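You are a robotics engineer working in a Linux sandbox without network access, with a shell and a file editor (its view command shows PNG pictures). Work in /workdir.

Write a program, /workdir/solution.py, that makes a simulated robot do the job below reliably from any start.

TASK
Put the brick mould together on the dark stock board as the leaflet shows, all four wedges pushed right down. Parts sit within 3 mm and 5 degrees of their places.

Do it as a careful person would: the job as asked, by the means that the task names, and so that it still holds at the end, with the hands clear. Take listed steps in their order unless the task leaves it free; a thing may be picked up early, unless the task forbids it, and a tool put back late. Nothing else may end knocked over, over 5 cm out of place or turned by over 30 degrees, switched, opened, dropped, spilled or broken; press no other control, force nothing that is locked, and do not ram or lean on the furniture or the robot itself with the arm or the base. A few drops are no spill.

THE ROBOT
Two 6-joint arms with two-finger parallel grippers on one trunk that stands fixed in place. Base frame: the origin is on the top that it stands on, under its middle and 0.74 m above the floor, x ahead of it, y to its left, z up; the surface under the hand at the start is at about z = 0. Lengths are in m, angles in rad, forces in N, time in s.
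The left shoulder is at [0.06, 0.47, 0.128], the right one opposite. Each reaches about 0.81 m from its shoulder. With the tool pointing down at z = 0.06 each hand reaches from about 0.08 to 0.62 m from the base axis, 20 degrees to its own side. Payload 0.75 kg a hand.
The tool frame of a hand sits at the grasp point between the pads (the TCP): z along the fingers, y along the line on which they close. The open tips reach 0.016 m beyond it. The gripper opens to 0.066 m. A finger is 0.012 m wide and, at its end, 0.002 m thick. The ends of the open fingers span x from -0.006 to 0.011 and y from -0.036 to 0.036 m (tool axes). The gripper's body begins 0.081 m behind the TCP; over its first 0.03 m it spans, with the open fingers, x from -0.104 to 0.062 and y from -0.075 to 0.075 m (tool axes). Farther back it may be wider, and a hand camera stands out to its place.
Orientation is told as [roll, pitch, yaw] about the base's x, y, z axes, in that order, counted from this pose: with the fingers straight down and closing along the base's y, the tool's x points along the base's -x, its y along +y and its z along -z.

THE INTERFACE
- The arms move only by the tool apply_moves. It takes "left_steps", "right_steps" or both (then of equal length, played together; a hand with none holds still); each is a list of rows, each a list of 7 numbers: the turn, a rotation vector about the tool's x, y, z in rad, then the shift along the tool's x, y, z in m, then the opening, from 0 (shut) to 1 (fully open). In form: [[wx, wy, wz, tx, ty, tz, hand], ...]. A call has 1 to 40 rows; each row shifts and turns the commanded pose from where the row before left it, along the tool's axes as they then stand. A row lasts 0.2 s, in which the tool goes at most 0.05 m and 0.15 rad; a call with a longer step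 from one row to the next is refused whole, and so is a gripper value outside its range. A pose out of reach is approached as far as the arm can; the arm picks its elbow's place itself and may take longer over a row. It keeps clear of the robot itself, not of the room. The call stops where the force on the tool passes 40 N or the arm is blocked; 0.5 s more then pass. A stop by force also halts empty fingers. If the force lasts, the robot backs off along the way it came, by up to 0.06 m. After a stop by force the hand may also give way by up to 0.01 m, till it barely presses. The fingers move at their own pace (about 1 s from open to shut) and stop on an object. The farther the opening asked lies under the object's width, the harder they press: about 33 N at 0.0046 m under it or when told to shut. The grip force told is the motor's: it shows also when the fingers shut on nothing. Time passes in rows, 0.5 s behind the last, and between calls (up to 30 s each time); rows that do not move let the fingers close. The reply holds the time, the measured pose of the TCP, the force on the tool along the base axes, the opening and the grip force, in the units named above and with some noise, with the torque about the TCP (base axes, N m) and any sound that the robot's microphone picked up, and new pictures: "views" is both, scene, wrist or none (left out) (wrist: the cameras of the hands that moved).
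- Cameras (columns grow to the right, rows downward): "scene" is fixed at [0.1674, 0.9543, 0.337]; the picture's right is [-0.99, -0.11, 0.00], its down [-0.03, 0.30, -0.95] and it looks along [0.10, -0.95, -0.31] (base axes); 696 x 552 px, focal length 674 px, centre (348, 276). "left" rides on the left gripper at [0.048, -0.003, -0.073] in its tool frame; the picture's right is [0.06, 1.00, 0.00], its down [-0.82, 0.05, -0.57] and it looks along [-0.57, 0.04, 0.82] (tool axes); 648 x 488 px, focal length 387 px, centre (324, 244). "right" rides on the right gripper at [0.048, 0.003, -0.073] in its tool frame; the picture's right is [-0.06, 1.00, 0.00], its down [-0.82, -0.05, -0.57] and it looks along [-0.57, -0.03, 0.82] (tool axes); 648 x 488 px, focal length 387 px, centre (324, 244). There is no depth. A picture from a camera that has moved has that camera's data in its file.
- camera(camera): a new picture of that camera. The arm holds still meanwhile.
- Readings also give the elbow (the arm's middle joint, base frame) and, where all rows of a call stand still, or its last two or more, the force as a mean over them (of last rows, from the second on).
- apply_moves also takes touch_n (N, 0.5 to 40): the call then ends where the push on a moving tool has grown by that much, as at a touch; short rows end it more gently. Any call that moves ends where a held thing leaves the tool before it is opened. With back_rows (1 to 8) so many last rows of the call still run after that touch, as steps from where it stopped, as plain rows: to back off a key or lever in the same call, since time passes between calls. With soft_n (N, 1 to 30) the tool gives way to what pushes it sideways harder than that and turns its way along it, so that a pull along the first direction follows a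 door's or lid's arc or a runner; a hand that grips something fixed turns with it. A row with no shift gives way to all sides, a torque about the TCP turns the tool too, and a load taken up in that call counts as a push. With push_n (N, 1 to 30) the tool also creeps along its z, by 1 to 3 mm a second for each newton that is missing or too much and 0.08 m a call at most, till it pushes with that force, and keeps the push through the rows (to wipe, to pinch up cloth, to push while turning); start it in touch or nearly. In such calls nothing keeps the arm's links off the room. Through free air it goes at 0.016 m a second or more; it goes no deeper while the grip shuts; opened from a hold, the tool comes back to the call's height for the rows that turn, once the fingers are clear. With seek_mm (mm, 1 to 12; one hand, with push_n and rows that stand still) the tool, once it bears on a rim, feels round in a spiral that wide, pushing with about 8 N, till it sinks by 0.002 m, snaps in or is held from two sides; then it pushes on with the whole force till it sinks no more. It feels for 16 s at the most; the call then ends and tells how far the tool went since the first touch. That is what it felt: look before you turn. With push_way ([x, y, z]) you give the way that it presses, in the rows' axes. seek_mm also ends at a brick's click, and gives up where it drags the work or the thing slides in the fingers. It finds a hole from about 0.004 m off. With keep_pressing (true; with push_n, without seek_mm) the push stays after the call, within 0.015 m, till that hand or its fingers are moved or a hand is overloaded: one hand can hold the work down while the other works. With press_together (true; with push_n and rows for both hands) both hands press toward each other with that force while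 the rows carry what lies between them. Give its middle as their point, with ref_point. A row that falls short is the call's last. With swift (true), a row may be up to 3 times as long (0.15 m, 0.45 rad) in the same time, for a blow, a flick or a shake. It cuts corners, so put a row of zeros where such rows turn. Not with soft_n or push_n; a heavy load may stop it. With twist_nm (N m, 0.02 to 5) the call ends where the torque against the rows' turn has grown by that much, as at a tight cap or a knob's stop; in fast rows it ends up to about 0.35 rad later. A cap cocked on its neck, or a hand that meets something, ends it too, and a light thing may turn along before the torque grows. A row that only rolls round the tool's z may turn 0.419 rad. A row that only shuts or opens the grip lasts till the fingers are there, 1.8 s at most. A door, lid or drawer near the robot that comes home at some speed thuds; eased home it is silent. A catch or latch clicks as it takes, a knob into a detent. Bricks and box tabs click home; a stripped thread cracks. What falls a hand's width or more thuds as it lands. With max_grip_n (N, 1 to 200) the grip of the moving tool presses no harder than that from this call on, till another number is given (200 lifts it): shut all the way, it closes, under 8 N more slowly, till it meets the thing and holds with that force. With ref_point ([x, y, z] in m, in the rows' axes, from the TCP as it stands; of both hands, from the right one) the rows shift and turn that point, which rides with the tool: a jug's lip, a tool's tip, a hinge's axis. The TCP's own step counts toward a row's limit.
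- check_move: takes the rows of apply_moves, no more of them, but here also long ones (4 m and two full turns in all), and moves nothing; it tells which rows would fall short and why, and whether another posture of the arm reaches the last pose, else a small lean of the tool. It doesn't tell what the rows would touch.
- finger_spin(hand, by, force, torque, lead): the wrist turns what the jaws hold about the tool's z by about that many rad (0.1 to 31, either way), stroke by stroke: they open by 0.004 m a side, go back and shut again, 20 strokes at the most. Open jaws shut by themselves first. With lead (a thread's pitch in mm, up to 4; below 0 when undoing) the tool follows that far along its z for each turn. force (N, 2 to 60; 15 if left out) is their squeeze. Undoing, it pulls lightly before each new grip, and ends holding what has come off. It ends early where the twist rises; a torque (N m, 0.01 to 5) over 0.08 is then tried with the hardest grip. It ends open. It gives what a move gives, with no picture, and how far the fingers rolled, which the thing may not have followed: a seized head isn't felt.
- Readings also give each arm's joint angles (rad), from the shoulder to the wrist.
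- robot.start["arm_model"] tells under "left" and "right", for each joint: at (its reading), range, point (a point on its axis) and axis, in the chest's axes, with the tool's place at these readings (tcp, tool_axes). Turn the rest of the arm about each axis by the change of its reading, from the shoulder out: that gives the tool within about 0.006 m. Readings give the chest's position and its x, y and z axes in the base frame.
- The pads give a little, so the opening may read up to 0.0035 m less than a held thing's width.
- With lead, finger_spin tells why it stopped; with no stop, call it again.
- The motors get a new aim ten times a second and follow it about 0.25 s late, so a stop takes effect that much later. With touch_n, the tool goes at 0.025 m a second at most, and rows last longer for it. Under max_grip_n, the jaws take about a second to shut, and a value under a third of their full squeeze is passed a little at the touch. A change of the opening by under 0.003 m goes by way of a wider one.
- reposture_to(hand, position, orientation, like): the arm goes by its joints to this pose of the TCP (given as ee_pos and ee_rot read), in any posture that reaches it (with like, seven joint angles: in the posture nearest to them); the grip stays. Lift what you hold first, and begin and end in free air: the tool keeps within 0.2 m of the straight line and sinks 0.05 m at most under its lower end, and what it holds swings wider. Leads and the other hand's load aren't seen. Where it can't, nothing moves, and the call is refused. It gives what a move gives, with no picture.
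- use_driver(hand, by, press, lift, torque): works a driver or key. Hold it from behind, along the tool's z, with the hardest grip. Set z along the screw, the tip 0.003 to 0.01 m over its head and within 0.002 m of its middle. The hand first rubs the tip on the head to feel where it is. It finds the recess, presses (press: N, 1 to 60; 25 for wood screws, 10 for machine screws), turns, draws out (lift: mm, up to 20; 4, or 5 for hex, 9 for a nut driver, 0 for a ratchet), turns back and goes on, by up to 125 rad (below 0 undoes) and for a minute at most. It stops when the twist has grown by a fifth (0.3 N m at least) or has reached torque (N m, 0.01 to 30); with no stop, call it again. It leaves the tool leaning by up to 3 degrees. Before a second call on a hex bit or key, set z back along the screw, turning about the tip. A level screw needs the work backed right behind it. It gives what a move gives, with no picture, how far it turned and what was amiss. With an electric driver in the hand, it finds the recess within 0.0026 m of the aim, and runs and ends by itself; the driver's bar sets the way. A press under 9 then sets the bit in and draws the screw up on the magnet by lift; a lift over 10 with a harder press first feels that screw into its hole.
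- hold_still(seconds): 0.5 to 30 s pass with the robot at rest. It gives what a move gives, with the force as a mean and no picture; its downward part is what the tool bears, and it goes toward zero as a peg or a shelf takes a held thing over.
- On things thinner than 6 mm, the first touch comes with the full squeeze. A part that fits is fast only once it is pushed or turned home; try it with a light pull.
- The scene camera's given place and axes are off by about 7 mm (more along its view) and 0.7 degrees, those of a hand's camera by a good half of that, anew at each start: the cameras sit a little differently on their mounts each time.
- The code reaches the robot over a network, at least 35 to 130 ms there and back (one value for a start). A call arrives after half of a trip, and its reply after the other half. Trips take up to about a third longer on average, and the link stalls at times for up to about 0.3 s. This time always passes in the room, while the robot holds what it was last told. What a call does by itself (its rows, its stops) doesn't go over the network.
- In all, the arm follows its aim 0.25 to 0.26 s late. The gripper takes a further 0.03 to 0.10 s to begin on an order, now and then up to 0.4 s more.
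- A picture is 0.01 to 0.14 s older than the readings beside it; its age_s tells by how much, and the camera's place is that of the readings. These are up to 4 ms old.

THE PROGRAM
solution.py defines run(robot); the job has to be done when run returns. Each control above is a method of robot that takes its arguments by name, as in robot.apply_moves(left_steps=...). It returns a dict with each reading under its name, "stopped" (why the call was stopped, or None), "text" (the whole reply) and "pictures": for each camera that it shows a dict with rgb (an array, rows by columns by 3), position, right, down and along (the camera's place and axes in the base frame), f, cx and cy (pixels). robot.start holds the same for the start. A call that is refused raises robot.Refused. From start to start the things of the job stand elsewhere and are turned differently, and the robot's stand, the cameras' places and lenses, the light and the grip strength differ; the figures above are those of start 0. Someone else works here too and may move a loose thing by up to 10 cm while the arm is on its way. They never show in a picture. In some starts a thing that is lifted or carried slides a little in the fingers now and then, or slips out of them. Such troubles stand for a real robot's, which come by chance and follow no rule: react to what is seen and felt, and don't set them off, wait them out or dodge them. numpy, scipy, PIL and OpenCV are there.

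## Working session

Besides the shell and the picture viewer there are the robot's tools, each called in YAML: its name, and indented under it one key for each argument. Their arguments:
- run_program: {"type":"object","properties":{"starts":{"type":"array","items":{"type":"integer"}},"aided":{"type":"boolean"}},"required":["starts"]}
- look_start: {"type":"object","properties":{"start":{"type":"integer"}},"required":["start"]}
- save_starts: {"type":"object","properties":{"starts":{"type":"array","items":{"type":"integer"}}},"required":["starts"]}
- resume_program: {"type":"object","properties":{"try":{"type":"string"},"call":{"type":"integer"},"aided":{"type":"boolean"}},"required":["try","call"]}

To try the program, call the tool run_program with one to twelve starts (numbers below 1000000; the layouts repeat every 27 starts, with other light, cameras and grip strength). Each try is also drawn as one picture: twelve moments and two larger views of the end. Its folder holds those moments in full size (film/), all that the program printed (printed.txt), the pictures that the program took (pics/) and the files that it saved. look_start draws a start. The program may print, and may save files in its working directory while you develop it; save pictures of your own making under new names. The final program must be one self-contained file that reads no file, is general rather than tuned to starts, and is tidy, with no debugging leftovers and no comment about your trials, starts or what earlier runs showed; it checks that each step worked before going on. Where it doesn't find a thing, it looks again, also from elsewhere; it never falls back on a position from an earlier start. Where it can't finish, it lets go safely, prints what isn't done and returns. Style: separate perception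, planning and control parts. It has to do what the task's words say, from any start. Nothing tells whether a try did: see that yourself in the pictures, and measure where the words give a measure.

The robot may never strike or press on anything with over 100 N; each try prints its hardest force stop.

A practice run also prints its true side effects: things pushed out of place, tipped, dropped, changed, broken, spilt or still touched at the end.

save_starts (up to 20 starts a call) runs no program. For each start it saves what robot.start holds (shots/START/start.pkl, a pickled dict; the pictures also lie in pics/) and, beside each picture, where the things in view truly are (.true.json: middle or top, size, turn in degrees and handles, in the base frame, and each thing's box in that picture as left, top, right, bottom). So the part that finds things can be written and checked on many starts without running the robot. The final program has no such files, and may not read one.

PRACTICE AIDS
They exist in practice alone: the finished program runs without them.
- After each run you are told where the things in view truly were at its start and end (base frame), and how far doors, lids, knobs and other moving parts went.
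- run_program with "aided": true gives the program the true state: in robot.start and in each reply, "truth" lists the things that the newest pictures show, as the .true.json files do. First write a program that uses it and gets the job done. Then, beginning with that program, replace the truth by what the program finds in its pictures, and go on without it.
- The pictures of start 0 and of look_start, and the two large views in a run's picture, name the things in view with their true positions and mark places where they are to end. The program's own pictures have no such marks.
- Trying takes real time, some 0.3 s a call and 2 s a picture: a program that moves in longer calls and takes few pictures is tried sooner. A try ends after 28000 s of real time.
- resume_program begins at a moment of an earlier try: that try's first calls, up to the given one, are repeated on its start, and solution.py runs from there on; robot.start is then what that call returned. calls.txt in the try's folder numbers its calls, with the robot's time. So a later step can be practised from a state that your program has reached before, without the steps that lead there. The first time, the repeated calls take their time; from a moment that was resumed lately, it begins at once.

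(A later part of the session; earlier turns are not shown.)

run_program:
  starts: [219,220,221,222,223,224]

```text
start 219: the program ran to its end; ended at 903 s after 338 calls; force stops 0; side effects: none; picture: runs/036_start219/film.png
truly, at the start (base frame, m): frog block middle [0.154, 0.092, 0.01], turned 99.0 degrees; mould side middle [0.336, 0.288, 0.041], turned 3.0 degrees; mould end middle [0.304, 0.373, 0.041], turned -75.0 degrees; steel yoke middle [0.286, 0.452, 0.022], turned -98.0 degrees; wedge middle [0.61, 0.457, 0.031], turned -46.0 degrees; wedge middle [0.533, 0.355, 0.031], turned -68.0 degrees; mould side middle [0.284, -0.159, 0.041], turned -178.0 degrees; mould end middle [0.218, -0.203, 0.041], turned -96.0 degrees; steel yoke middle [0.173, -0.327, 0.022], turned 47.0 degrees; wedge middle [0.494, -0.132, 0.031], turned -144.0 degrees; wedge middle [0.615, -0.161, 0.031], turned 64.0 degrees; wedge holder middle [0.46, 0.395, 0.024], turned -90.0 degrees; leaflet middle [0.706, 0.182, 0.133], turned -89.0 degrees; wedge holder middle [0.46, -0.255, 0.024], turned -90.0 degrees
truly, at the end (base frame, m): frog block middle [0.379, 0.071, 0.042], turned 90.0 degrees; mould side middle [0.444, 0.07, 0.061], turned -90.0 degrees; mould end middle [0.379, 0.193, 0.061], turned -90.0 degrees; steel yoke middle [0.38, 0.227, 0.089], turned -90.0 degrees; wedge middle [0.46, 0.227, 0.092], turned -90.0 degrees; wedge middle [0.301, 0.227, 0.092], turned -90.0 degrees; mould side middle [0.316, 0.069, 0.061], turned 90.0 degrees; mould end middle [0.379, -0.053, 0.061], turned -90.0 degrees; steel yoke middle [0.38, -0.088, 0.089], turned 91.0 degrees; wedge middle [0.301, -0.089, 0.092], turned -90.0 degrees;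 wedge middle [0.46, -0.087, 0.092], turned 90.0 degrees; wedge holder middle [0.46, 0.395, 0.024], turned -90.0 degrees; wedge holder middle [0.46, -0.255, 0.024], turned -90.0 degrees
Done: the mould is together.

start 220: the program ran to its end; ended at 884 s after 318 calls; force stops 0; side effects: none; picture: runs/036_start220/film.png
truly, at the start (base frame, m): frog block middle [0.235, 0.007, 0.01], turned 102.0 degrees; mould side middle [0.378, 0.292, 0.041], turned 2.0 degrees; mould end middle [0.211, 0.378, 0.041], turned -118.0 degrees; steel yoke middle [0.313, 0.521, 0.022], turned -15.0 degrees; wedge middle [0.563, 0.365, 0.031], turned -2.0 degrees; wedge middle [0.357, 0.347, 0.031], turned 172.0 degrees; mould side middle [0.395, -0.171, 0.041], turned 178.0 degrees; mould end middle [0.182, -0.232, 0.041], turned -100.0 degrees; steel yoke middle [0.337, -0.401, 0.022], turned 62.0 degrees; wedge middle [0.386, -0.274, 0.031], turned -66.0 degrees; wedge middle [0.553, -0.256, 0.031], turned -70.0 degrees; wedge holder middle [0.46, -0.255, 0.024], turned -90.0 degrees; wedge holder middle [0.46, 0.395, 0.024], turned -90.0 degrees; leaflet middle [0.688, 0.099, 0.133], turned -91.0 degrees
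truly, at the end (base frame, m): frog block middle [0.379, 0.071, 0.042], turned 90.0 degrees; mould side middle [0.444, 0.069, 0.061], turned -90.0 degrees; mould end middle [0.38, 0.193, 0.061], turned -90.0 degrees; steel yoke middle [0.381, 0.228, 0.089], turned -90.0 degrees; wedge middle [0.46, 0.228, 0.092], turned -1.0 degrees; wedge middle [0.302, 0.228, 0.092], turned -180.0 degrees; mould side middle [0.316, 0.069, 0.061], turned 90.0 degrees; mould end middle [0.38, -0.053, 0.061], turned -90.0 degrees; steel yoke middle [0.379, -0.089, 0.089], turned -90.0 degrees; wedge middle [0.301, -0.09, 0.092], turned 0.0 degrees; wedge middle [0.459, -0.089, 0.092], turned -90.0 degrees; wedge holder middle [0.46, 0.395, 0.024], turned -90.0 degrees; wedge holder middle [0.46, -0.255, 0.024], turned -90.0 degrees
Done: the mould is together.

start 221: the program ran to its end; ended at 891 s after 331 calls; force stops 0; side effects: none; picture: runs/036_start221/film.png
truly, at the start (base frame, m): frog block middle [0.137, 0.065, 0.01], turned 72.0 degrees; mould side middle [0.306, 0.195, 0.041], turned 0.0 degrees; mould end middle [0.167, 0.264, 0.041], turned -91.0 degrees; steel yoke middle [0.217, 0.418, 0.022], turned 9.0 degrees; wedge middle [0.463, 0.326, 0.031], turned 128.0 degrees; wedge middle [0.466, 0.116, 0.031], turned -145.0 degrees; mould side middle [0.287, -0.256, 0.041], turned -178.0 degrees; mould end middle [0.203, -0.353, 0.041], turned -65.0 degrees; steel yoke middle [0.334, -0.396, 0.022], turned 177.0 degrees; wedge middle [0.527, -0.361, 0.031], turned -7.0 degrees; wedge middle [0.277, -0.436, 0.031], turned 3.0 degrees; wedge holder middle [0.41, -0.355, 0.024], turned -90.0 degrees; wedge holder middle [0.41, 0.295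, 0.024], turned -90.0 degrees; leaflet middle [0.613, -0.039, 0.133], turned -93.0 degrees
truly, at the end (base frame, m): frog block middle [0.33, -0.031, 0.042], turned 90.0 degrees; mould side middle [0.267, -0.03, 0.061], turned 90.0 degrees; mould end middle [0.33, 0.093, 0.061], turned -90.0 degrees; steel yoke middle [0.331, 0.128, 0.089], turned -90.0 degrees; wedge middle [0.252, 0.128, 0.092], turned 90.0 degrees; wedge middle [0.41, 0.129, 0.092], turned -90.0 degrees; mould side middle [0.394, -0.03, 0.061], turned -90.0 degrees; mould end middle [0.331, -0.152, 0.061], turned -90.0 degrees; steel yoke middle [0.33, -0.188, 0.089], turned -90.0 degrees; wedge middle [0.409, -0.188, 0.092], turned 0.0 degrees; wedge middle [0.25, -0.189, 0.092], turned 90.0 degrees; wedge holder middle [0.41, -0.355, 0.024], turned -90.0 degrees; wedge holder middle [0.41, 0.295, 0.024], turned -90.0 degrees
Done: the mould is together.

start 222: the program ran to its end; ended at 856 s after 312 calls; force stops 0; side effects: none; picture: runs/036_start222/film.png
truly, at the start (base frame, m): frog block middle [0.197, 0.004, 0.01], turned -70.0 degrees; mould side middle [0.385, 0.205, 0.041], turned 0.0 degrees; mould end middle [0.182, 0.271, 0.041], turned -105.0 degrees; steel yoke middle [0.321, 0.38, 0.022], turned 7.0 degrees; wedge middle [0.418, 0.381, 0.031], turned -121.0 degrees; wedge middle [0.575, 0.271, 0.031], turned -68.0 degrees; mould side middle [0.373, -0.264, 0.041], turned 179.0 degrees; mould end middle [0.283, -0.324, 0.041], turned -73.0 degrees; steel yoke middle [0.141, -0.158, 0.022], turned -107.0 degrees; wedge middle [0.408, -0.325, 0.031], turned -14.0 degrees; wedge middle [0.407, -0.368, 0.031], turned 164.0 degrees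; wedge holder middle [0.46, 0.295, 0.024], turned -90.0 degrees; wedge holder middle [0.46, -0.355, 0.024], turned -90.0 degrees; leaflet middle [0.671, -0.08, 0.133], turned -93.0 degrees
truly, at the end (base frame, m): frog block middle [0.38, -0.03, 0.042], turned -90.0 degrees; mould side middle [0.316, -0.03, 0.061], turned 90.0 degrees; mould end middle [0.38, 0.094, 0.061], turned -90.0 degrees; steel yoke middle [0.381, 0.129, 0.089], turned -90.0 degrees; wedge middle [0.301, 0.129, 0.092], turned -180.0 degrees; wedge middle [0.461, 0.129, 0.092], turned -90.0 degrees; mould side middle [0.444, -0.03, 0.061], turned -90.0 degrees; mould end middle [0.379, -0.152, 0.061], turned -90.0 degrees; steel yoke middle [0.38, -0.188, 0.089], turned -90.0 degrees; wedge middle [0.301, -0.189, 0.092], turned 0.0 degrees; wedge middle [0.459, -0.188, 0.092], turned -180.0 degrees; wedge holder middle [0.46, -0.355, 0.024], turned -90.0 degrees; wedge holder middle [0.46, 0.295, 0.024], turned -90.0 degrees
Done: the mould is together.

start 223: the program ran to its end; ended at 1135 s after 391 calls; force stops 0; side effects: none; picture: runs/036_start223/film.png
truly, at the start (base frame, m): frog block middle [0.112, -0.127, 0.01], turned -57.0 degrees; mould side middle [0.326, 0.093, 0.041], turned 9.0 degrees; mould end middle [0.357, 0.213, 0.041], turned -77.0 degrees; steel yoke middle [0.196, 0.289, 0.022], turned -29.0 degrees; wedge middle [0.293, 0.278, 0.031], turned 29.0 degrees; wedge middle [0.532, 0.129, 0.031], turned -45.0 degrees; mould side middle [0.265, -0.355, 0.041], turned -178.0 degrees; mould end middle [0.304, -0.452, 0.041], turned -102.0 degrees; steel yoke middle [0.22, -0.576, 0.022], turned -30.0 degrees; wedge middle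 [0.504, -0.367, 0.031], turned -117.0 degrees; wedge middle [0.392, -0.512, 0.031], turned -109.0 degrees; wedge holder middle [0.46, -0.455, 0.024], turned -90.0 degrees; wedge holder middle [0.46, 0.195, 0.024], turned -90.0 degrees; leaflet middle [0.679, -0.229, 0.133], turned -95.0 degrees
truly, at the end (base frame, m): frog block middle [0.38, -0.131, 0.042], turned -90.0 degrees; mould side middle [0.316, -0.131, 0.061], turned 90.0 degrees; mould end middle [0.381, -0.007, 0.061], turned -90.0 degrees; steel yoke middle [0.38, 0.028, 0.089], turned -90.0 degrees; wedge middle [0.301, 0.028, 0.092], turned 0.0 degrees; wedge middle [0.46, 0.028, 0.092], turned -89.0 degrees; mould side middle [0.444, -0.13, 0.061], turned -90.0 degrees; mould end middle [0.38, -0.253, 0.061], turned -90.0 degrees; steel yoke middle [0.381, -0.288, 0.089], turned 90.0 degrees; wedge middle [0.461, -0.287, 0.092], turned -90.0 degrees; wedge middle [0.301, -0.288, 0.092], turned -90.0 degrees; wedge holder middle [0.46, -0.455, 0.024], turned -90.0 degrees; wedge holder middle [0.46, 0.195, 0.024], turned -90.0 degrees
Setback: stopped in row 1 (right hand): the held thing left the tool; the commanded pose is now the measured one
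Setback: stopped in row 10 (right hand): the held thing left the tool; the commanded pose is now the measured one
Setback: stopped in row 9 (left hand): the held thing left the tool; the commanded pose is now the measured one
Done: the mould is together.

start 224: the program ran to its end; ended at 833 s after 314 calls; force stops 0; side effects: none; picture: runs/036_start224/film.png
truly, at the start (base frame, m): frog block middle [0.149, -0.081, 0.01], turned 105.0 degrees; mould side middle [0.4, 0.262, 0.041], turned -2.0 degrees; mould end middle [0.255, 0.33, 0.041], turned -101.0 degrees; steel yoke middle [0.3, 0.421, 0.022], turned 60.0 degrees; wedge middle [0.642, 0.283, 0.031], turned 136.0 degrees; wedge middle [0.478, 0.217, 0.031], turned 23.0 degrees; mould side middle [0.399, -0.208, 0.041], turned -179.0 degrees; mould end middle [0.297, -0.259, 0.041], turned -77.0 degrees; steel yoke middle [0.246, -0.338, 0.022], turned -79.0 degrees; wedge middle [0.616, -0.259, 0.031], turned 11.0 degrees; wedge middle [0.343, -0.403, 0.031], turned 166.0 degrees; wedge holder middle [0.46, -0.305, 0.024], turned -90.0 degrees; wedge holder middle [0.46, 0.345, 0.024], turned -90.0 degrees; leaflet middle [0.694, 0.002, 0.133], turned -92.0 degrees
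truly, at the end (base frame, m): frog block middle [0.38, 0.02, 0.042], turned 90.0 degrees; mould side middle [0.444, 0.02, 0.061], turned -90.0 degrees; mould end middle [0.381, 0.143, 0.061], turned -90.0 degrees; steel yoke middle [0.379, 0.179, 0.089], turned -90.0 degrees; wedge middle [0.458, 0.179, 0.092], turned 91.0 degrees; wedge middle [0.3, 0.179, 0.092], turned 1.0 degrees; mould side middle [0.316, 0.02, 0.061], turned 90.0 degrees; mould end middle [0.381, -0.103, 0.061], turned -90.0 degrees; steel yoke middle [0.381, -0.138, 0.089], turned -90.0 degrees; wedge middle [0.46, -0.137, 0.092], turned 0.0 degrees; wedge middle [0.301, -0.138, 0.092], turned -180.0 degrees; wedge holder middle [0.46, 0.345, 0.024], turned -90.0 degrees; wedge holder middle [0.46, -0.305, 0.024], turned -90.0 degrees
Setback: something has been moved
Done: the mould is together.
```

View /workdir/runs/036_start223/film.png

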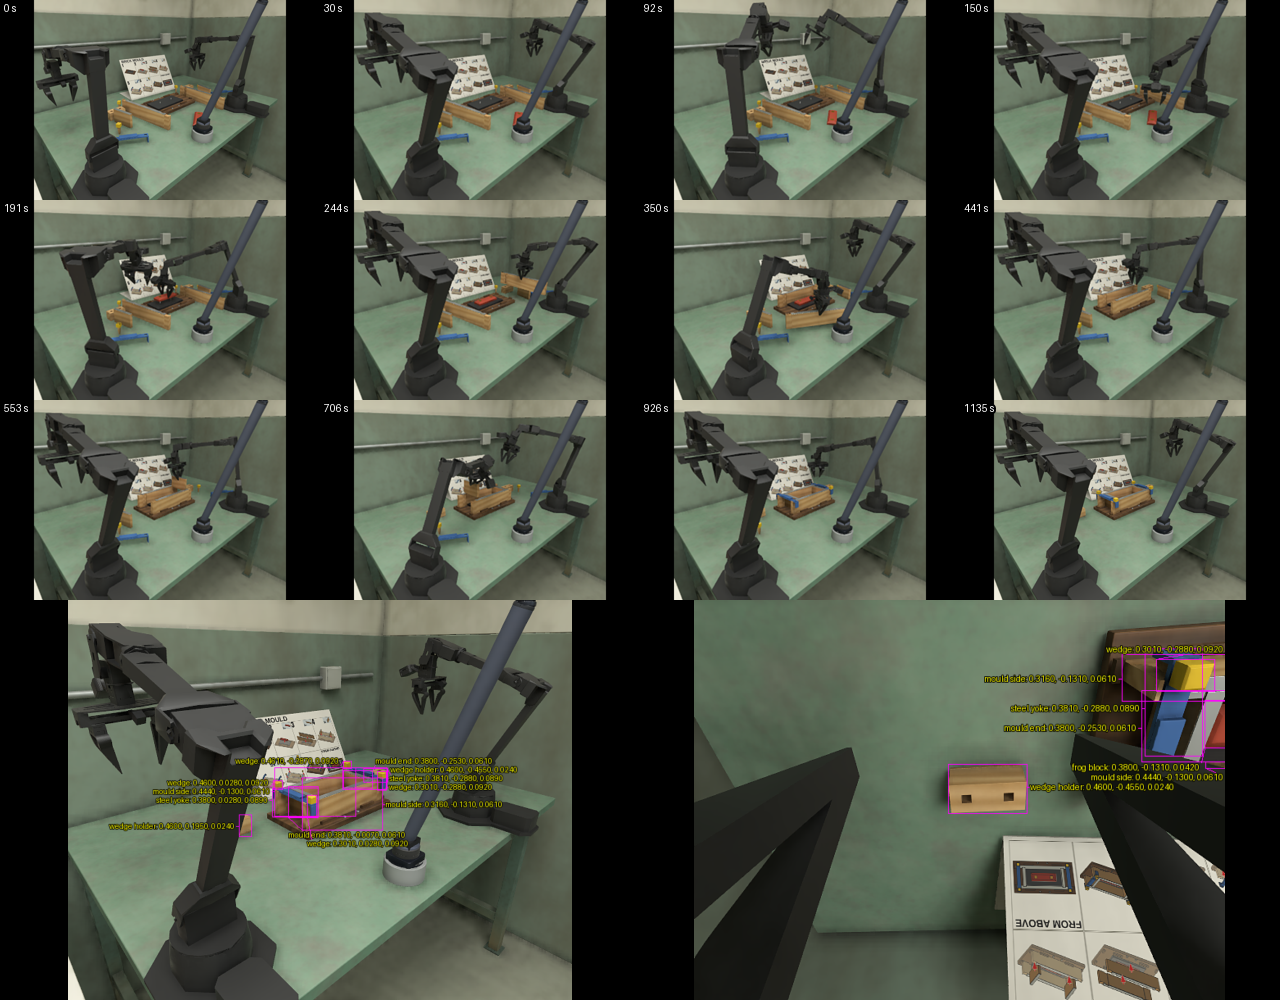

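```bash
cd /workdir && cat runs/036_start223/printed.txt; grep -n "left the tool" runs/036_start223/calls.txt | cut -c1-300; head -5 runs/036_start223/calls.txt | cut -c1-300
```

```text
Setback: stopped in row 1 (right hand): the held thing left the tool; the commanded pose is now the measured one
Setback: stopped in row 10 (right hand): the held thing left the tool; the commanded pose is now the measured one
Setback: stopped in row 9 (left hand): the held thing left the tool; the commanded pose is now the measured one
Done: the mould is together.
1 3.8 s apply_moves
2 7.1 s apply_moves
3 10.7 s apply_moves
4 13.7 s apply_moves
5 17.4 s apply_moves
```

run_program:
  starts: [225,226,227,228,229,230]

```text
start 225: the program ran to its end; ended at 1034 s after 362 calls; force stops 0; side effects: none; picture: runs/037_start225/film.png
truly, at the start (base frame, m): frog block middle [0.15, -0.129, 0.01], turned 77.0 degrees; mould side middle [0.32, 0.201, 0.041], turned -2.0 degrees; mould end middle [0.269, 0.303, 0.041], turned -96.0 degrees; steel yoke middle [0.24, 0.382, 0.022], turned 114.0 degrees; wedge middle [0.408, 0.437, 0.031], turned -170.0 degrees; wedge middle [0.475, 0.349, 0.031], turned -41.0 degrees; mould side middle [0.282, -0.254, 0.041], turned -178.0 degrees; mould end middle [0.136, -0.308, 0.041], turned -93.0 degrees; steel yoke middle [0.323, -0.447, 0.022], turned -99.0 degrees; wedge middle [0.486, -0.216, 0.031], turned 169.0 degrees; wedge holder middle [0.41, -0.355, 0.024], turned -90.0 degrees; wedge holder middle [0.41, 0.295, 0.024], turned -90.0 degrees; leaflet middle [0.641, -0.026, 0.133], turned -92.0 degrees
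truly, at the end (base frame, m): mould side middle [0.266, -0.029, 0.061], turned 90.0 degrees; mould end middle [0.33, 0.093, 0.061], turned -90.0 degrees; steel yoke middle [0.331, 0.129, 0.089], turned 90.0 degrees; wedge middle [0.41, 0.128, 0.092], turned 180.0 degrees; wedge middle [0.251, 0.129, 0.092], turned -90.0 degrees; mould side middle [0.394, -0.03, 0.061], turned -90.0 degrees; mould end middle [0.329, -0.152, 0.061], turned -90.0 degrees; steel yoke middle [0.331, -0.187, 0.089], turned -90.0 degrees; wedge middle [0.41, -0.187, 0.092], turned 180.0 degrees; wedge middle [0.251, -0.188, 0.092], turned 90.0 degrees; wedge holder middle [0.41, -0.355, 0.024], turned -90.0 degrees; wedge holder middle [0.41, 0.295, 0.024], turned -90.0 degrees
Setback: stopped in row 8 (left hand): the held thing left the tool; the commanded pose is now the measured one
Done: the mould is together.

start 226: the program ran to its end; ended at 2117 s after 674 calls; force stops 0; side effects: none; picture: runs/037_start226/film.png
truly, at the start (base frame, m): frog block middle [0.159, 0.092, 0.01], turned -43.0 degrees; mould side middle [0.358, 0.31, 0.041], turned 0.0 degrees; mould end middle [0.242, 0.36, 0.041], turned -105.0 degrees; steel yoke middle [0.345, 0.229, 0.022], turned -61.0 degrees; wedge middle [0.566, 0.364, 0.031], turned 145.0 degrees; wedge middle [0.522, 0.409, 0.031], turned -111.0 degrees; mould side middle [0.418, -0.163, 0.041], turned 177.0 degrees; mould end middle [0.197, -0.232, 0.041], turned -92.0 degrees; steel yoke middle [0.293, -0.322, 0.022], turned 62.0 degrees; wedge middle [0.606, -0.223, 0.031], turned 129.0 degrees; wedge middle [0.477, -0.396, 0.031], turned -162.0 degrees; wedge holder middle [0.46, -0.255, 0.024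], turned -90.0 degrees; wedge holder middle [0.46, 0.395, 0.024], turned -90.0 degrees; leaflet middle [0.672, 0.083, 0.133], turned -93.0 degrees
truly, at the end (base frame, m): mould side middle [0.443, 0.071, 0.061], turned -90.0 degrees; mould end middle [0.38, 0.194, 0.061], turned -89.0 degrees; steel yoke middle [0.382, 0.232, 0.091], turned -89.0 degrees; wedge middle [0.566, 0.364, 0.031], turned 145.0 degrees; wedge middle [0.313, 0.32, 0.031], turned -179.0 degrees; mould side middle [0.316, 0.069, 0.061], turned 90.0 degrees; mould end middle [0.38, -0.052, 0.061], turned -89.0 degrees; steel yoke middle [0.377, -0.088, 0.089], turned 91.0 degrees; wedge middle [0.606, -0.223, 0.031], turned 129.0 degrees; wedge middle [0.299, -0.089, 0.092], turned -89.0 degrees; wedge holder middle [0.46, 0.395, 0.024], turned -90.0 degrees; wedge holder middle [0.46, -0.255, 0.024], turned -90.0 degrees
Setback: something has been moved
Setback: something has been moved
Setback: no end is to be seen within reach
Setback: no yoke is to be seen within reach
Setback: no yoke is to be seen within reach
Setback: no yoke is to be seen within reach
Setback: no yoke is to be seen within reach
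Setback: no yoke is to be seen within reach
Setback: the wedge will not go in
Setback: something has been moved
Setback: something has been moved
Setback: the wedge will not go in
Setback: something has been moved
Setback: the wedge will not go in
Setback: something has been moved
Setback: the wedge will not go in
Not done, still to be put in: wedge, wedge, wedge

start 227: the program ran to its end; ended at 893 s after 334 calls; force stops 0; side effects: none; picture: runs/037_start227/film.png
truly, at the start (base frame, m): frog block middle [0.116, 0.16, 0.01], turned 53.0 degrees; mould side middle [0.325, 0.349, 0.041], turned -6.0 degrees; mould end middle [0.276, 0.412, 0.041], turned -98.0 degrees; steel yoke middle [0.261, 0.501, 0.022], turned 120.0 degrees; wedge middle [0.392, 0.413, 0.031], turned -91.0 degrees; wedge middle [0.549, 0.321, 0.031], turned -141.0 degrees; mould side middle [0.352, -0.129, 0.041], turned -180.0 degrees; mould end middle [0.267, -0.19, 0.041], turned -90.0 degrees; steel yoke middle [0.248, -0.305, 0.022], turned 161.0 degrees; wedge middle [0.381, -0.254, 0.031], turned 118.0 degrees; wedge middle [0.432, -0.351, 0.031], turned -38.0 degrees; wedge holder middle [0.46, -0.205, 0.024], turned -90.0 degrees; wedge holder middle [0.46, 0.445, 0.024], turned -90.0 degrees; leaflet middle [0.692, 0.17, 0.133], turned -92.0 degrees
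truly, at the end (base frame, m): mould side middle [0.443, 0.12, 0.061], turned -90.0 degrees; mould end middle [0.379, 0.243, 0.061], turned -90.0 degrees; steel yoke middle [0.38, 0.278, 0.089], turned 90.0 degrees; wedge middle [0.301, 0.278, 0.092], turned -90.0 degrees; wedge middle [0.459, 0.278, 0.092], turned 180.0 degrees; mould side middle [0.316, 0.119, 0.061], turned 90.0 degrees; mould end middle [0.38, -0.003, 0.061], turned -90.0 degrees; steel yoke middle [0.38, -0.039, 0.089], turned -90.0 degrees; wedge middle [0.459, -0.038, 0.092], turned 90.0 degrees; wedge middle [0.3, -0.039, 0.092], turned 1.0 degrees; wedge holder middle [0.46, 0.445, 0.024], turned -90.0 degrees; wedge holder middle [0.46, -0.205, 0.024], turned -90.0 degrees
Done: the mould is together.

start 228: the program ran to its end; ended at 867 s after 324 calls; force stops 0; side effects: none; picture: runs/037_start228/film.png
truly, at the start (base frame, m): frog block middle [0.195, -0.03, 0.01], turned -47.0 degrees; mould side middle [0.379, 0.248, 0.041], turned -2.0 degrees; mould end middle [0.266, 0.294, 0.041], turned -85.0 degrees; steel yoke middle [0.267, 0.368, 0.022], turned -81.0 degrees; wedge middle [0.238, 0.459, 0.031], turned -55.0 degrees; wedge middle [0.368, 0.299, 0.031], turned -177.0 degrees; mould side middle [0.385, -0.212, 0.041], turned 178.0 degrees; mould end middle [0.29, -0.271, 0.041], turned -92.0 degrees; steel yoke middle [0.255, -0.323, 0.022], turned 85.0 degrees; wedge middle [0.534, -0.161, 0.031], turned -54.0 degrees; wedge middle [0.407, -0.372, 0.031], turned 31.0 degrees; wedge holder middle [0.46, -0.305, 0.024], turned -90.0 degrees; wedge holder middle [0.46, 0.345, 0.024], turned -90.0 degrees; leaflet middle [0.699, 0.015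, 0.133], turned -93.0 degrees
truly, at the end (base frame, m): mould side middle [0.443, 0.02, 0.061], turned -90.0 degrees; mould end middle [0.38, 0.142, 0.061], turned -90.0 degrees; steel yoke middle [0.379, 0.178, 0.089], turned -90.0 degrees; wedge middle [0.459, 0.178, 0.092], turned 0.0 degrees; wedge middle [0.3, 0.178, 0.092], turned -180.0 degrees; mould side middle [0.316, 0.019, 0.061], turned 90.0 degrees; mould end middle [0.379, -0.103, 0.061], turned -90.0 degrees; steel yoke middle [0.381, -0.138, 0.089], turned -90.0 degrees; wedge middle [0.46, -0.138, 0.092], turned 0.0 degrees; wedge middle [0.301, -0.139, 0.092], turned 90.0 degrees; wedge holder middle [0.46, 0.345, 0.024], turned -90.0 degrees; wedge holder middle [0.46, -0.305, 0.024], turned -90.0 degrees
Done: the mould is together.

start 229: the program ran to its end; ended at 929 s after 324 calls; force stops 0; side effects: none; picture: runs/037_start229/film.png
truly, at the start (base frame, m): frog block middle [0.085, 0.197, 0.01], turned 114.0 degrees; mould side middle [0.412, 0.261, 0.041], turned 0.0 degrees; mould end middle [0.304, 0.334, 0.041], turned -91.0 degrees; steel yoke middle [0.314, 0.405, 0.022], turned 100.0 degrees; wedge middle [0.589, 0.412, 0.031], turned -50.0 degrees; wedge middle [0.572, 0.324, 0.031], turned 105.0 degrees; mould side middle [0.383, -0.21, 0.041], turned 176.0 degrees; mould end middle [0.255, -0.306, 0.041], turned -105.0 degrees; steel yoke middle [0.35, -0.436, 0.022], turned -2.0 degrees; wedge middle [0.392, -0.302, 0.031], turned -61.0 degrees; wedge middle [0.595, -0.309, 0.031], turned 145.0 degrees; wedge holder middle [0.46, -0.305, 0.024], turned -90.0 degrees; wedge holder middle [0.46, 0.345, 0.024], turned -90.0 degrees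; leaflet middle [0.707, -0.019, 0.133], turned -89.0 degrees
truly, at the end (base frame, m): mould side middle [0.443, 0.021, 0.061], turned -90.0 degrees; mould end middle [0.379, 0.144, 0.061], turned -89.0 degrees; steel yoke middle [0.38, 0.179, 0.089], turned -90.0 degrees; wedge middle [0.301, 0.178, 0.092], turned -90.0 degrees; wedge middle [0.459, 0.179, 0.092], turned 90.0 degrees; mould side middle [0.317, 0.02, 0.061], turned 90.0 degrees; mould end middle [0.38, -0.102, 0.061], turned -89.0 degrees; steel yoke middle [0.381, -0.138, 0.089], turned 90.0 degrees; wedge middle [0.301, -0.138, 0.092], turned 0.0 degrees; wedge middle [0.461, -0.137, 0.092], turned -180.0 degrees; wedge holder middle [0.46, 0.345, 0.024], turned -90.0 degrees; wedge holder middle [0.46, -0.305, 0.024], turned -90.0 degrees
Setback: something has been moved
Done: the mould is together.

start 230: the program ran to its end; ended at 789 s after 301 calls; force stops 0; side effects: none; picture: runs/037_start230/film.png
truly, at the start (base frame, m): frog block middle [0.492, -0.043, 0.01], turned -110.0 degrees; mould side middle [0.357, 0.212, 0.041], turned 2.0 degrees; mould end middle [0.174, 0.278, 0.041], turned -119.0 degrees; steel yoke middle [0.347, 0.453, 0.022], turned 45.0 degrees; wedge middle [0.449, 0.353, 0.036], turned 158.0 degrees; mould side middle [0.357, -0.268, 0.041], turned 177.0 degrees; mould end middle [0.137, -0.191, 0.041], turned -87.0 degrees; steel yoke middle [0.56, -0.453, 0.022], turned 166.0 degrees; wedge middle [0.244, -0.368, 0.031], turned 117.0 degrees; wedge middle [0.544, -0.319, 0.031], turned -165.0 degrees; wedge holder middle [0.41, -0.355, 0.024], turned -90.0 degrees; wedge holder middle [0.434, 0.298, 0.024], turned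 -108.0 degrees; leaflet middle [0.666, -0.031, 0.133], turned -90.0 degrees
truly, at the end (base frame, m): frog block middle [0.331, -0.03, 0.042], turned -90.0 degrees; mould side middle [0.266, -0.03, 0.061], turned 90.0 degrees; mould end middle [0.33, 0.093, 0.061], turned -90.0 degrees; steel yoke middle [0.33, 0.128, 0.089], turned 90.0 degrees; wedge middle [0.409, 0.129, 0.092], turned 90.0 degrees; wedge middle [0.251, 0.128, 0.092], turned -90.0 degrees; mould side middle [0.394, -0.03, 0.061], turned -90.0 degrees; mould end middle [0.329, -0.153, 0.061], turned -90.0 degrees; steel yoke middle [0.329, -0.188, 0.089], turned -90.0 degrees; wedge middle [0.25, -0.188, 0.092], turned -180.0 degrees; wedge middle [0.409, -0.188, 0.092], turned -180.0 degrees; wedge holder middle [0.41, -0.355, 0.024], turned -90.0 degrees; wedge holder middle [0.434, 0.298, 0.024], turned -108.0 degrees
Done: the mould is together.
```

View /workdir/runs/037_start226/film.png

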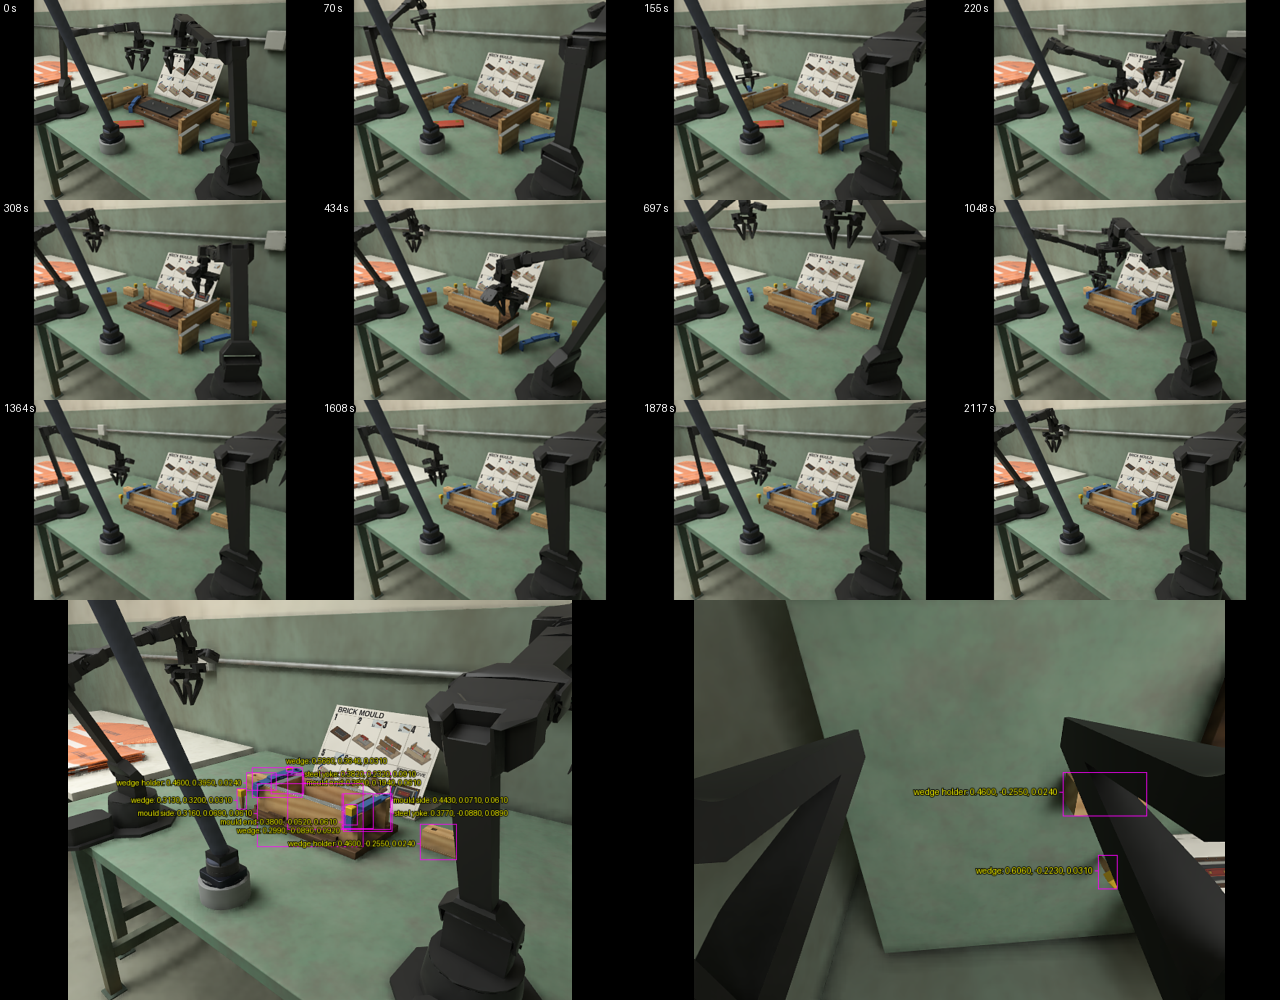

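```bash
cd /workdir && ls runs/037_start226/ && ls runs/037_start226/pics | wc -l && ls runs/037_start226/pics/*.png | xargs -n1 basename | tr '\n' ' ' && cat tools/mont.py && sed -n 110,343p src/m6_job.py
```

```text
calls.txt
film
film.png
pics
printed.txt
solution.py
714
000_left.png 000_right.png 000_scene.png 001_left.png 001_right.png 002_left.png 002_right.png 004_left.png 004_right.png 005_left.png 005_right.png 007_left.png 007_right.png 008_left.png 008_right.png 010_left.png 010_right.png 013_left.png 013_right.png 015_left.png 015_right.png 016_left.png 016_right.png 018_left.png 018_right.png 019_left.png 019_right.png 021_left.png 021_right.png 022_left.png 022_right.png 027_left.png 029_left.png 036_left.png 039_left.png 048_left.png 051_left.png 055_left.png 059_left.png 061_left.png 068_left.png 071_left.png 071_right.png 074_left.png 074_right.png 086_left.png 086_right.png 090_left.png 092_left.png 099_left.png 103_left.png 103_right.png 105_left.png 105_right.png 113_left.png 113_right.png 117_right.png 119_right.png 125_right.png 128_right.png 139_right.png 143_left.png 145_left.png 151_left.png 155_left.png 155_right.png 157_left.png 157_right.png 167_left.png 167_right.png 171_right.png 173_right.png 179_right.png 182_left.png 182_right.png 185_left.png 185_right.png 189_left.png 189_right.png 200_left.png 200_right.png 204_left.png 204_right.png 205_left.png 205_right.png 206_left.png 206_right.png 207_left.png 207_right.png 209_left.png 209_right.png 210_left.png 210_right.png 211_left.png 211_right.png 215_left.png 217_left.png 223_left.png 226_left.png 226_right.png 228_left.png 228_right.png 232_left.png 232_right.png 242_left.png 242_right.png 246_right.png 248_right.png 254_right.png 257_left.png 257_right.png 259_left.png 259_right.png 270_left.png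 270_right.png 273_left.png 273_right.png 275_left.png 275_right.png 276_left.png 276_right.png 277_left.png 277_right.png 278_left.png 278_right.png 279_left.png 279_right.png 280_left.png 280_right.png 282_left.png 282_right.png 284_left.png 284_right.png 285_left.png 285_right.png 286_left.png 286_right.png 287_left.png 287_right.png 288_left.png 288_right.png 289_left.png 289_right.png 291_left.png 291_right.png 293_left.png 293_right.png 294_left.png 294_right.png 295_left.png 295_right.png 296_left.png 296_right.png 297_left.png 297_right.png 298_left.png 298_right.png 300_left.png 300_right.png 302_left.png 302_right.png 303_left.png 303_right.png 304_left.png 304_right.png 305_left.png 305_right.png 306_left.png 306_right.png 307_left.png 307_right.png 309_left.png 309_right.png 311_left.png 311_right.png 312_left.png 312_right.png 313_left.png 313_right.png 314_left.png 314_right.png 315_left.png 315_right.png 316_left.png 316_right.png 320_left.png 322_left.png 328_left.png 331_left.png 331_right.png 333_left.png 333_right.png 343_left.png 343_right.png 346_left.png 348_left.png 354_left.png 357_left.png 357_right.png 359_left.png 359_right.png 363_left.png 363_right.png 369_left.png 369_right.png 371_left.png 371_right.png 375_left.png 375_right.png 381_left.png 381_right.png 383_left.png 383_right.png 387_left.png 387_right.png 393_left.png 393_right.png 395_left.png 395_right.png 398_left.png 398_right.png 404_left.png 404_right.png 406_left.png 406_right.png 409_left.png 409_right.png 416_left.png 416_right.png 419_left.png 427_left.png 430_right.png 433_right.png 439_right.png 442_left.png 442_right.png 444_left.png 444_right.png 448_left.png 448_right.png 455_left.png 455_right.png 459_left.png 462_left.png 465_left.png 467_left.png 473_left.png 476_left.png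 476_right.png 478_left.png 478_right.png 481_left.png 481_right.png 488_left.png 488_right.png 490_left.png 490_right.png 494_left.png 494_right.png 500_left.png 500_right.png 502_left.png 502_right.png 506_left.png 506_right.png 512_left.png 512_right.png 514_left.png 514_right.png 519_left.png 519_right.png 525_left.png 525_right.png 527_left.png 527_right.png 531_left.png 531_right.png 537_left.png 537_right.png 540_left.png 547_left.png 550_left.png 553_left.png 555_left.png 561_left.png 564_left.png 564_right.png 566_left.png 566_right.png 570_left.png 570_right.png 576_left.png 576_right.png 578_left.png 578_right.png 583_left.png 583_right.png 589_left.png 589_right.png 591_left.png 591_right.png 595_left.png 595_right.png 601_left.png 601_right.png 603_left.png 603_right.png 607_left.png 607_right.png 613_left.png 613_right.png 616_left.png 616_right.png 620_left.png 620_right.png 626_left.png 626_right.png 629_left.png 638_left.png 640_left.png 643_left.png 646_left.png 652_left.png 655_left.png 655_right.png 657_left.png 657_right.png 662_left.png 662_right.png 668_left.png 668_right.png 670_left.png 670_right.png 673_left.png 673_right.png 679_left.png 679_right.png 681_left.png 681_right.png 686_left.png 686_right.png 692_left.png 692_right.png 694_left.png 694_right.png 698_left.png 698_right.png 704_left.png 704_right.png 706_left.png 706_right.png 711_left.png 711_right.png 717_left.png 717_right.png 722_left.png 730_left.png import sys,cv2,numpy as np,json
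d='/workdir/runs/'+sys.argv[1]+'/pics/'; ims=[]
for n in sys.argv[2:]:
    im=cv2.resize(cv2.imread(d+n+'.png'),(432,325),interpolation=cv2.INTER_AREA); cv2.putText(im,n,(5,318),0,.6,(255,255,255),2); ims.append(im)
ims+=[ims[0]*0]*(-len(ims)%3)
cv2.imwrite('/workdir/out/m.png',np.vstack([np.hstack(ims[i:i+3]) for i in range(0,len(ims),3)]))

        self.park(arm.partner)
        arm.opening = opening_for(thing.kind, grip)
        self.travel(arm, arm.calibration.joints(short_by(LOOKING_DISTANCE)))
        self.sight(arm, thing, MOVED_ARM, WIDE_SEARCH)
        self.rig.line(arm, short_by(35 * MM), SLOW)
        self.sight(arm, thing, STEADY_ARM, NARROW_SEARCH)
        for distance in (10 * MM, 4 * MM, 0):
            self.rig.steer(arm, short_by(distance), PAD, 5 * MM)
            if difference(arm.tool, short_by(distance))[2] > 6 * MM:
                arm.barred_poses = arm.barred_poses[-3:] + [short_by(0)]
                raise Setback("the fingers were stopped on their way")
        print("   grasp miss", (difference(arm.tool, short_by(0)) * 1e3).round(1))  #DEV
        self.rig.set_fingers(arm, 0)
        if not -4.5 * MM < arm.gap - held_width(thing.kind, grip) < 2 * MM:
            raise Mishap(f"the fingers did not close on the {thing.kind}")
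        arm.held, arm.grip = thing, between_pads(inverse(arm.tool) @ thing.pose, grip)

    def lift(self, arm):
        self.rig.line(arm, raised(arm.tool, lift_height(arm.held)), SLOW)
        self.sight_held(arm, MOVED_ARM, WIDE_SEARCH)

    def align(self, arm, seat, height):
        """Brings the held part to rest at this height over its seat."""
        for attempt in range(4):
            self.rig.settle(arm, raised(seat @ inverse(arm.grip), height))
            miss = sideways_miss(arm.held, seat)
            print(f"   align {attempt} miss {miss * 1e3:.1f} dz {(arm.held.pose[2, 3] - seat[2, 3] - height) * 1e3:.1f}")  #DEV
            if miss < (0.7 + 0.2 * attempt) * MM:
                return

    def wiggle(self, arm, seat, height):
        """Works the held part to and fro, mostly across its width, while it is pressed to this height."""
        along = 0 if arm.held.kind == "yoke" else 3 * MM
        sways = [np.sin(angle / 5) * np.array([along * np.cos(angle), 4.5 * MM * np.sin(angle), 0])
                 for angle in np.arange(1, 21) * np.pi / 4]
        path = [arm.calibration.joints(seat @ pose(sway + UP * height) @ inverse(arm.grip)) for sway in sways]
        self.rig.follow({arm: path}, free=False)

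    def sink(self, arm, seat, height):
        """Moves the held part towards this height over its seat, and tells the height it got to."""
        key = moved(arm.grip, arm.held.shape.low * UP)
        tool = shifted(seat @ inverse(arm.grip), UP * height - arm.skid(-height))
        self.rig.steer(arm, tool, key, CREEPING, free=False)
        print(f"   lower {height * 1e3:.0f} at {height_over(arm.held, seat) * 1e3:.1f} miss {sideways_miss(arm.held, seat) * 1e3:.1f}", DEV.force(arm))  #DEV
        return height_over(arm.held, seat)

    def enter(self, arm, seat):
        """Lets the held part a little way into its guides. One that catches shifts in the fingers."""
        entry = PARTS[arm.held.kind].entry
        if self.sink(arm, seat, entry - 7 * MM) > entry - 4.5 * MM:
            self.sink(arm, seat, entry - 10 * MM)
        expected = arm.held.pose
        self.sight_held(arm, STEADY_ARM, NARROW_SEARCH)
        return np.linalg.norm(difference(expected, arm.held.pose)[:3]) < 3 * MM

    def lower(self, arm, place, seat):
        """Lets the held part down into its seat and presses it home. Tells whether it got there."""
        kind, part = arm.held.kind, PARTS[arm.held.kind]
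        heights = list(np.arange(part.entry - 7 * MM, 3 * MM, -0.014))
        if len(heights) > 1:
            if not self.enter(arm, seat):
                return False
            del heights[0]
        if kind == "wedge":  # once in its hole, it draws the yoke into line with the board
            seat = nearest_seat(kind, self.scene.design(place), seat)
        for height in heights + [-part.press]:
            left, allowed = self.sink(arm, seat, height), height + 5.5 * MM if height > 0 else 1.5 * MM
            if left > allowed or kind == "yoke" and left > -0.5 * MM:
                self.wiggle(arm, seat, left - 7 * MM)
                print(f"   wiggled at {height_over(arm.held, seat) * 1e3:.1f} miss {sideways_miss(arm.held, seat) * 1e3:.1f}", DEV.force(arm))  #DEV
                if height_over(arm.held, seat) > allowed:
                    return False
        return True

    def let_go(self, arm):
        """Stops pressing, opens the fingers and draws back to where the thing can be seen."""
        thing = arm.held
        self.rig.line(arm, arm.tool, SLOW, free=False)
        arm.held = None
        self.rig.set_fingers(arm, min(FULL_GAP, held_width(thing.kind, arm.grip) + RELEASE))
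        self.rig.line(arm, backed(arm.tool, LOOKING_DISTANCE), SLOW)

    def offer(self, arm, place):
        """Brings the held part to rest just clear of its guides, and returns its seat."""
        thing, entry = arm.held, PARTS[place[0]].entry
        seat = nearest_seat(thing.kind, self.scene.seat(place), thing.pose)
        self.rig.line(arm, raised(seat @ inverse(arm.grip), entry + 12 * MM), SLOW)
        self.sight_held(arm, STEADY_ARM, NARROW_SEARCH)
        seat = nearest_seat(thing.kind, self.scene.seat(place), thing.pose)
        self.align(arm, seat, entry + 8 * MM)
        return seat

    def take_back(self, arm, seat):
        """Lifts the held part out of its guides, however it has turned in the fingers, and measures it."""
        def shortfall():
            return seat[2, 3] + PARTS[arm.held.kind].entry + 8 * MM - arm.held.corners[:, 2].min()

        for _ in range(3):
            self.rig.line(arm, reachable_above(arm, shortfall() + 8 * MM), SLOW)
            self.sight_held(arm, MOVED_ARM, WIDE_SEARCH)
            if shortfall() < 4 * MM:
                return

    def put(self, arm, place):
        """Carries the held part to its place, lets it in, and checks how it sits."""
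        thing, kind = arm.held, place[0]
        cost, seat = best_seat(self.scene, arm, place, arm.grip, self.scene.without(thing), arm.q[5])
        if cost == np.inf:
            raise Setback(f"the {kind} cannot be put in as it is held")
        self.travel(arm, arm.calibration.joints(raised(seat @ inverse(arm.grip), PARTS[kind].hover)))
        self.watch(arm.partner, seat)
        self.sight_held(arm, MOVED_ARM, WIDE_SEARCH)
        DEV.checkpoint(self)  #DEV
        for _ in range(5):
            seat = self.offer(arm, place)
            if self.lower(arm, place, seat):
                break
            self.take_back(arm, seat)
        else:
            raise Setback(f"the {kind} will not go in")
        self.let_go(arm)
        self.scene.expect(thing, place, seat)
        views = [View(shot) for shot in self.rig.look(arm)]
        share = register(views, self.scene, MOVED_ARM, NARROW_SEARCH, thing, LET_GO)
        DEV.saw(self, "placed", arm, views, thing, seat)  #DEV
        if share < 0.4 or not self.scene.accept(thing):
            raise Mishap(f"the {kind} does not look right in its place")

    def set_down(self, arm, spot):
        """Puts the held part down on the table in this pose."""
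        self.travel(arm, arm.calibration.joints(raised(spot @ inverse(arm.grip), PARTS[arm.held.kind].hover)))
        with contextlib.suppress(Mishap):
            self.sight_held(arm, MOVED_ARM, WIDE_SEARCH)
        self.rig.line(arm, raised(spot @ inverse(arm.grip), 15 * MM), SLOW)
        self.align(arm, spot, 10 * MM)
        self.rig.steer(arm, raised(spot @ inverse(arm.grip), -3 * MM), PAD, CREEPING, free=False)
        self.leave(arm, spot)

    def drag(self, arm, way, spot):
        """Slides or rolls the held part over the table through these poses, and leaves it in the spot."""
        with contextlib.suppress(Setback):
            for frame in way:
                self.rig.line(arm, raised(frame @ inverse(arm.grip), 2 * MM), SLOW, free=False)
                print("   dragged", DEV.force(arm), arm.gap)  #DEV
        self.leave(arm, spot)

    def leave(self, arm, spot):
        """Lets go of a part that should now rest on the table in this pose, and measures it."""
        thing = arm.held
        self.let_go(arm)
        thing.pose = spot
        self.sight(arm, thing, MOVED_ARM, WIDE_SEARCH)

    def recover(self):
        """Brings the hands up into free air, and sets down what they still hold."""
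        for arm in self.arms:
            if arm.held and arm.gap < held_width(arm.held.kind, arm.grip) - 5 * MM:
                self.scene.forget([arm.held])
                arm.held, self.stale = None, True
            if not arm.held and not arm.opening:
                self.rig.set_fingers(arm, min(FULL_GAP, arm.gap + RELEASE))
            rise = max(0.19 - arm.tool[2, 3], CLEAR_HEIGHT - arm.held.outline[:, 2].min() if arm.held else 0)
            if rise > 0.01:
                self.rig.line(arm, reachable_above(arm, rise), SLOW)
        for arm in (arm for arm in self.arms if arm.watching):
            self.park(arm)
        for arm in (arm for arm in self.arms if arm.held):
            _, spot = plan_set_down(self.scene, arm, arm.held, arm.grip)
            if spot is None:
                raise Setback(f"there is no room to set the {arm.held.kind} down")
            self.set_down(arm, spot)

    def advance(self, kind):
        """Puts a part of this kind in, or moves a thing so that this can be done."""
        _, arm, thing, grip, goal, place, way = self.transfer = plan_next(self.scene, self.arms, kind)
        if not arm:
            raise Mishap(f"no {kind} is to be seen within reach")
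        DEV.planned(self.transfer)  #DEV
        self.grasp(arm, thing, grip)
        if way:
            self.drag(arm, way, goal)
        elif place:
            self.lift(arm)
            self.put(arm, place)
        else:
            self.lift(arm)
            self.set_down(arm, goal)
        self.transfer = NO_TRANSFER

    def work(self):
        """Does all that is left to do, and looks the finished mould over."""
        for _ in range(MOST_STEPS):
            DEV.checkpoint(self)  #DEV
            if self.stale or any(map(self.scene.missing, PARTS)) and self.surveys < 2:
                self.survey()
            elif self.scene.left_to_do:
                self.advance(self.scene.left_to_do[0])
                self.stale = not self.scene.left_to_do
            else:
                return

    def withdraw(self):
        """Lowers anything still held onto what lies under it, and takes the hands away."""
        for arm in self.arms:
            with contextlib.suppress(Setback):
                if arm.held:
                    self.rig.line(arm, raised(arm.tool, -room_below(self.scene, arm.held)), SLOW, free=False)
                    self.let_go(arm)
                self.park(arm)

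    def run(self):
        """Works on through setbacks for as long as patience lasts, and tells what is left undone."""
        for attempt in range(PATIENCE + 1):
            try:
                if attempt:
                    self.recover()
                if attempt < PATIENCE:
                    self.work()
                break
            except Setback as setback:
                print("Setback:", setback)
                self.stale |= isinstance(setback, Mishap)
                if self.transfer.arm:
                    self.transfer.arm.failed_grips.append(self.transfer.grip)
                self.transfer = NO_TRANSFER
        self.withdraw()
        left = self.scene.left_to_do
        print("Not done, still to be put in: " + ", ".join(left) if left else "Done: the mould is together.")


def run(robot):
    return DEV.run(robot)  #DEV
    Job(robot).run()
```

```bash
cd /workdir && python3 tools/mont.py 037_start226 320_left 322_left 328_left 331_left 333_left 343_left 346_left 348_left 354_left 357_left 359_left 363_left && cp out/m.png out/m1.png && python3 tools/mont.py 037_start226 395_left 395_right 398_left 398_right 404_left 404_right 406_left 406_right 409_left 409_right 416_left 416_right && cp out/m.png out/m2.png; python3 - <<'EOF'
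import cv2,glob,numpy as np
ims=[]
for s in (225,227,228,229):
    fs=sorted(glob.glob(f'/workdir/runs/037_start{s}/pics/*_left.png'))[-7:]+sorted(glob.glob(f'/workdir/runs/037_start{s}/pics/*_right.png'))[-7:]
    def red(f):
        im=cv2.imread(f).astype(int); return ((im[...,2]>1.7*im[...,1])&(im[...,2]>70)).sum()
    for f in sorted(fs,key=red)[-2:]:
        im=cv2.imread(f); cv2.putText(im,f'{s} '+f.split('/')[-1],(5,478),0,.7,(255,255,255),2); ims.append(cv2.resize(im,(486,366)))
cv2.imwrite('/workdir/out/m3.png',np.vstack([np.hstack(ims[i:i+4]) for i in (0,4)]))
EOF
```

```text
(no output)
```

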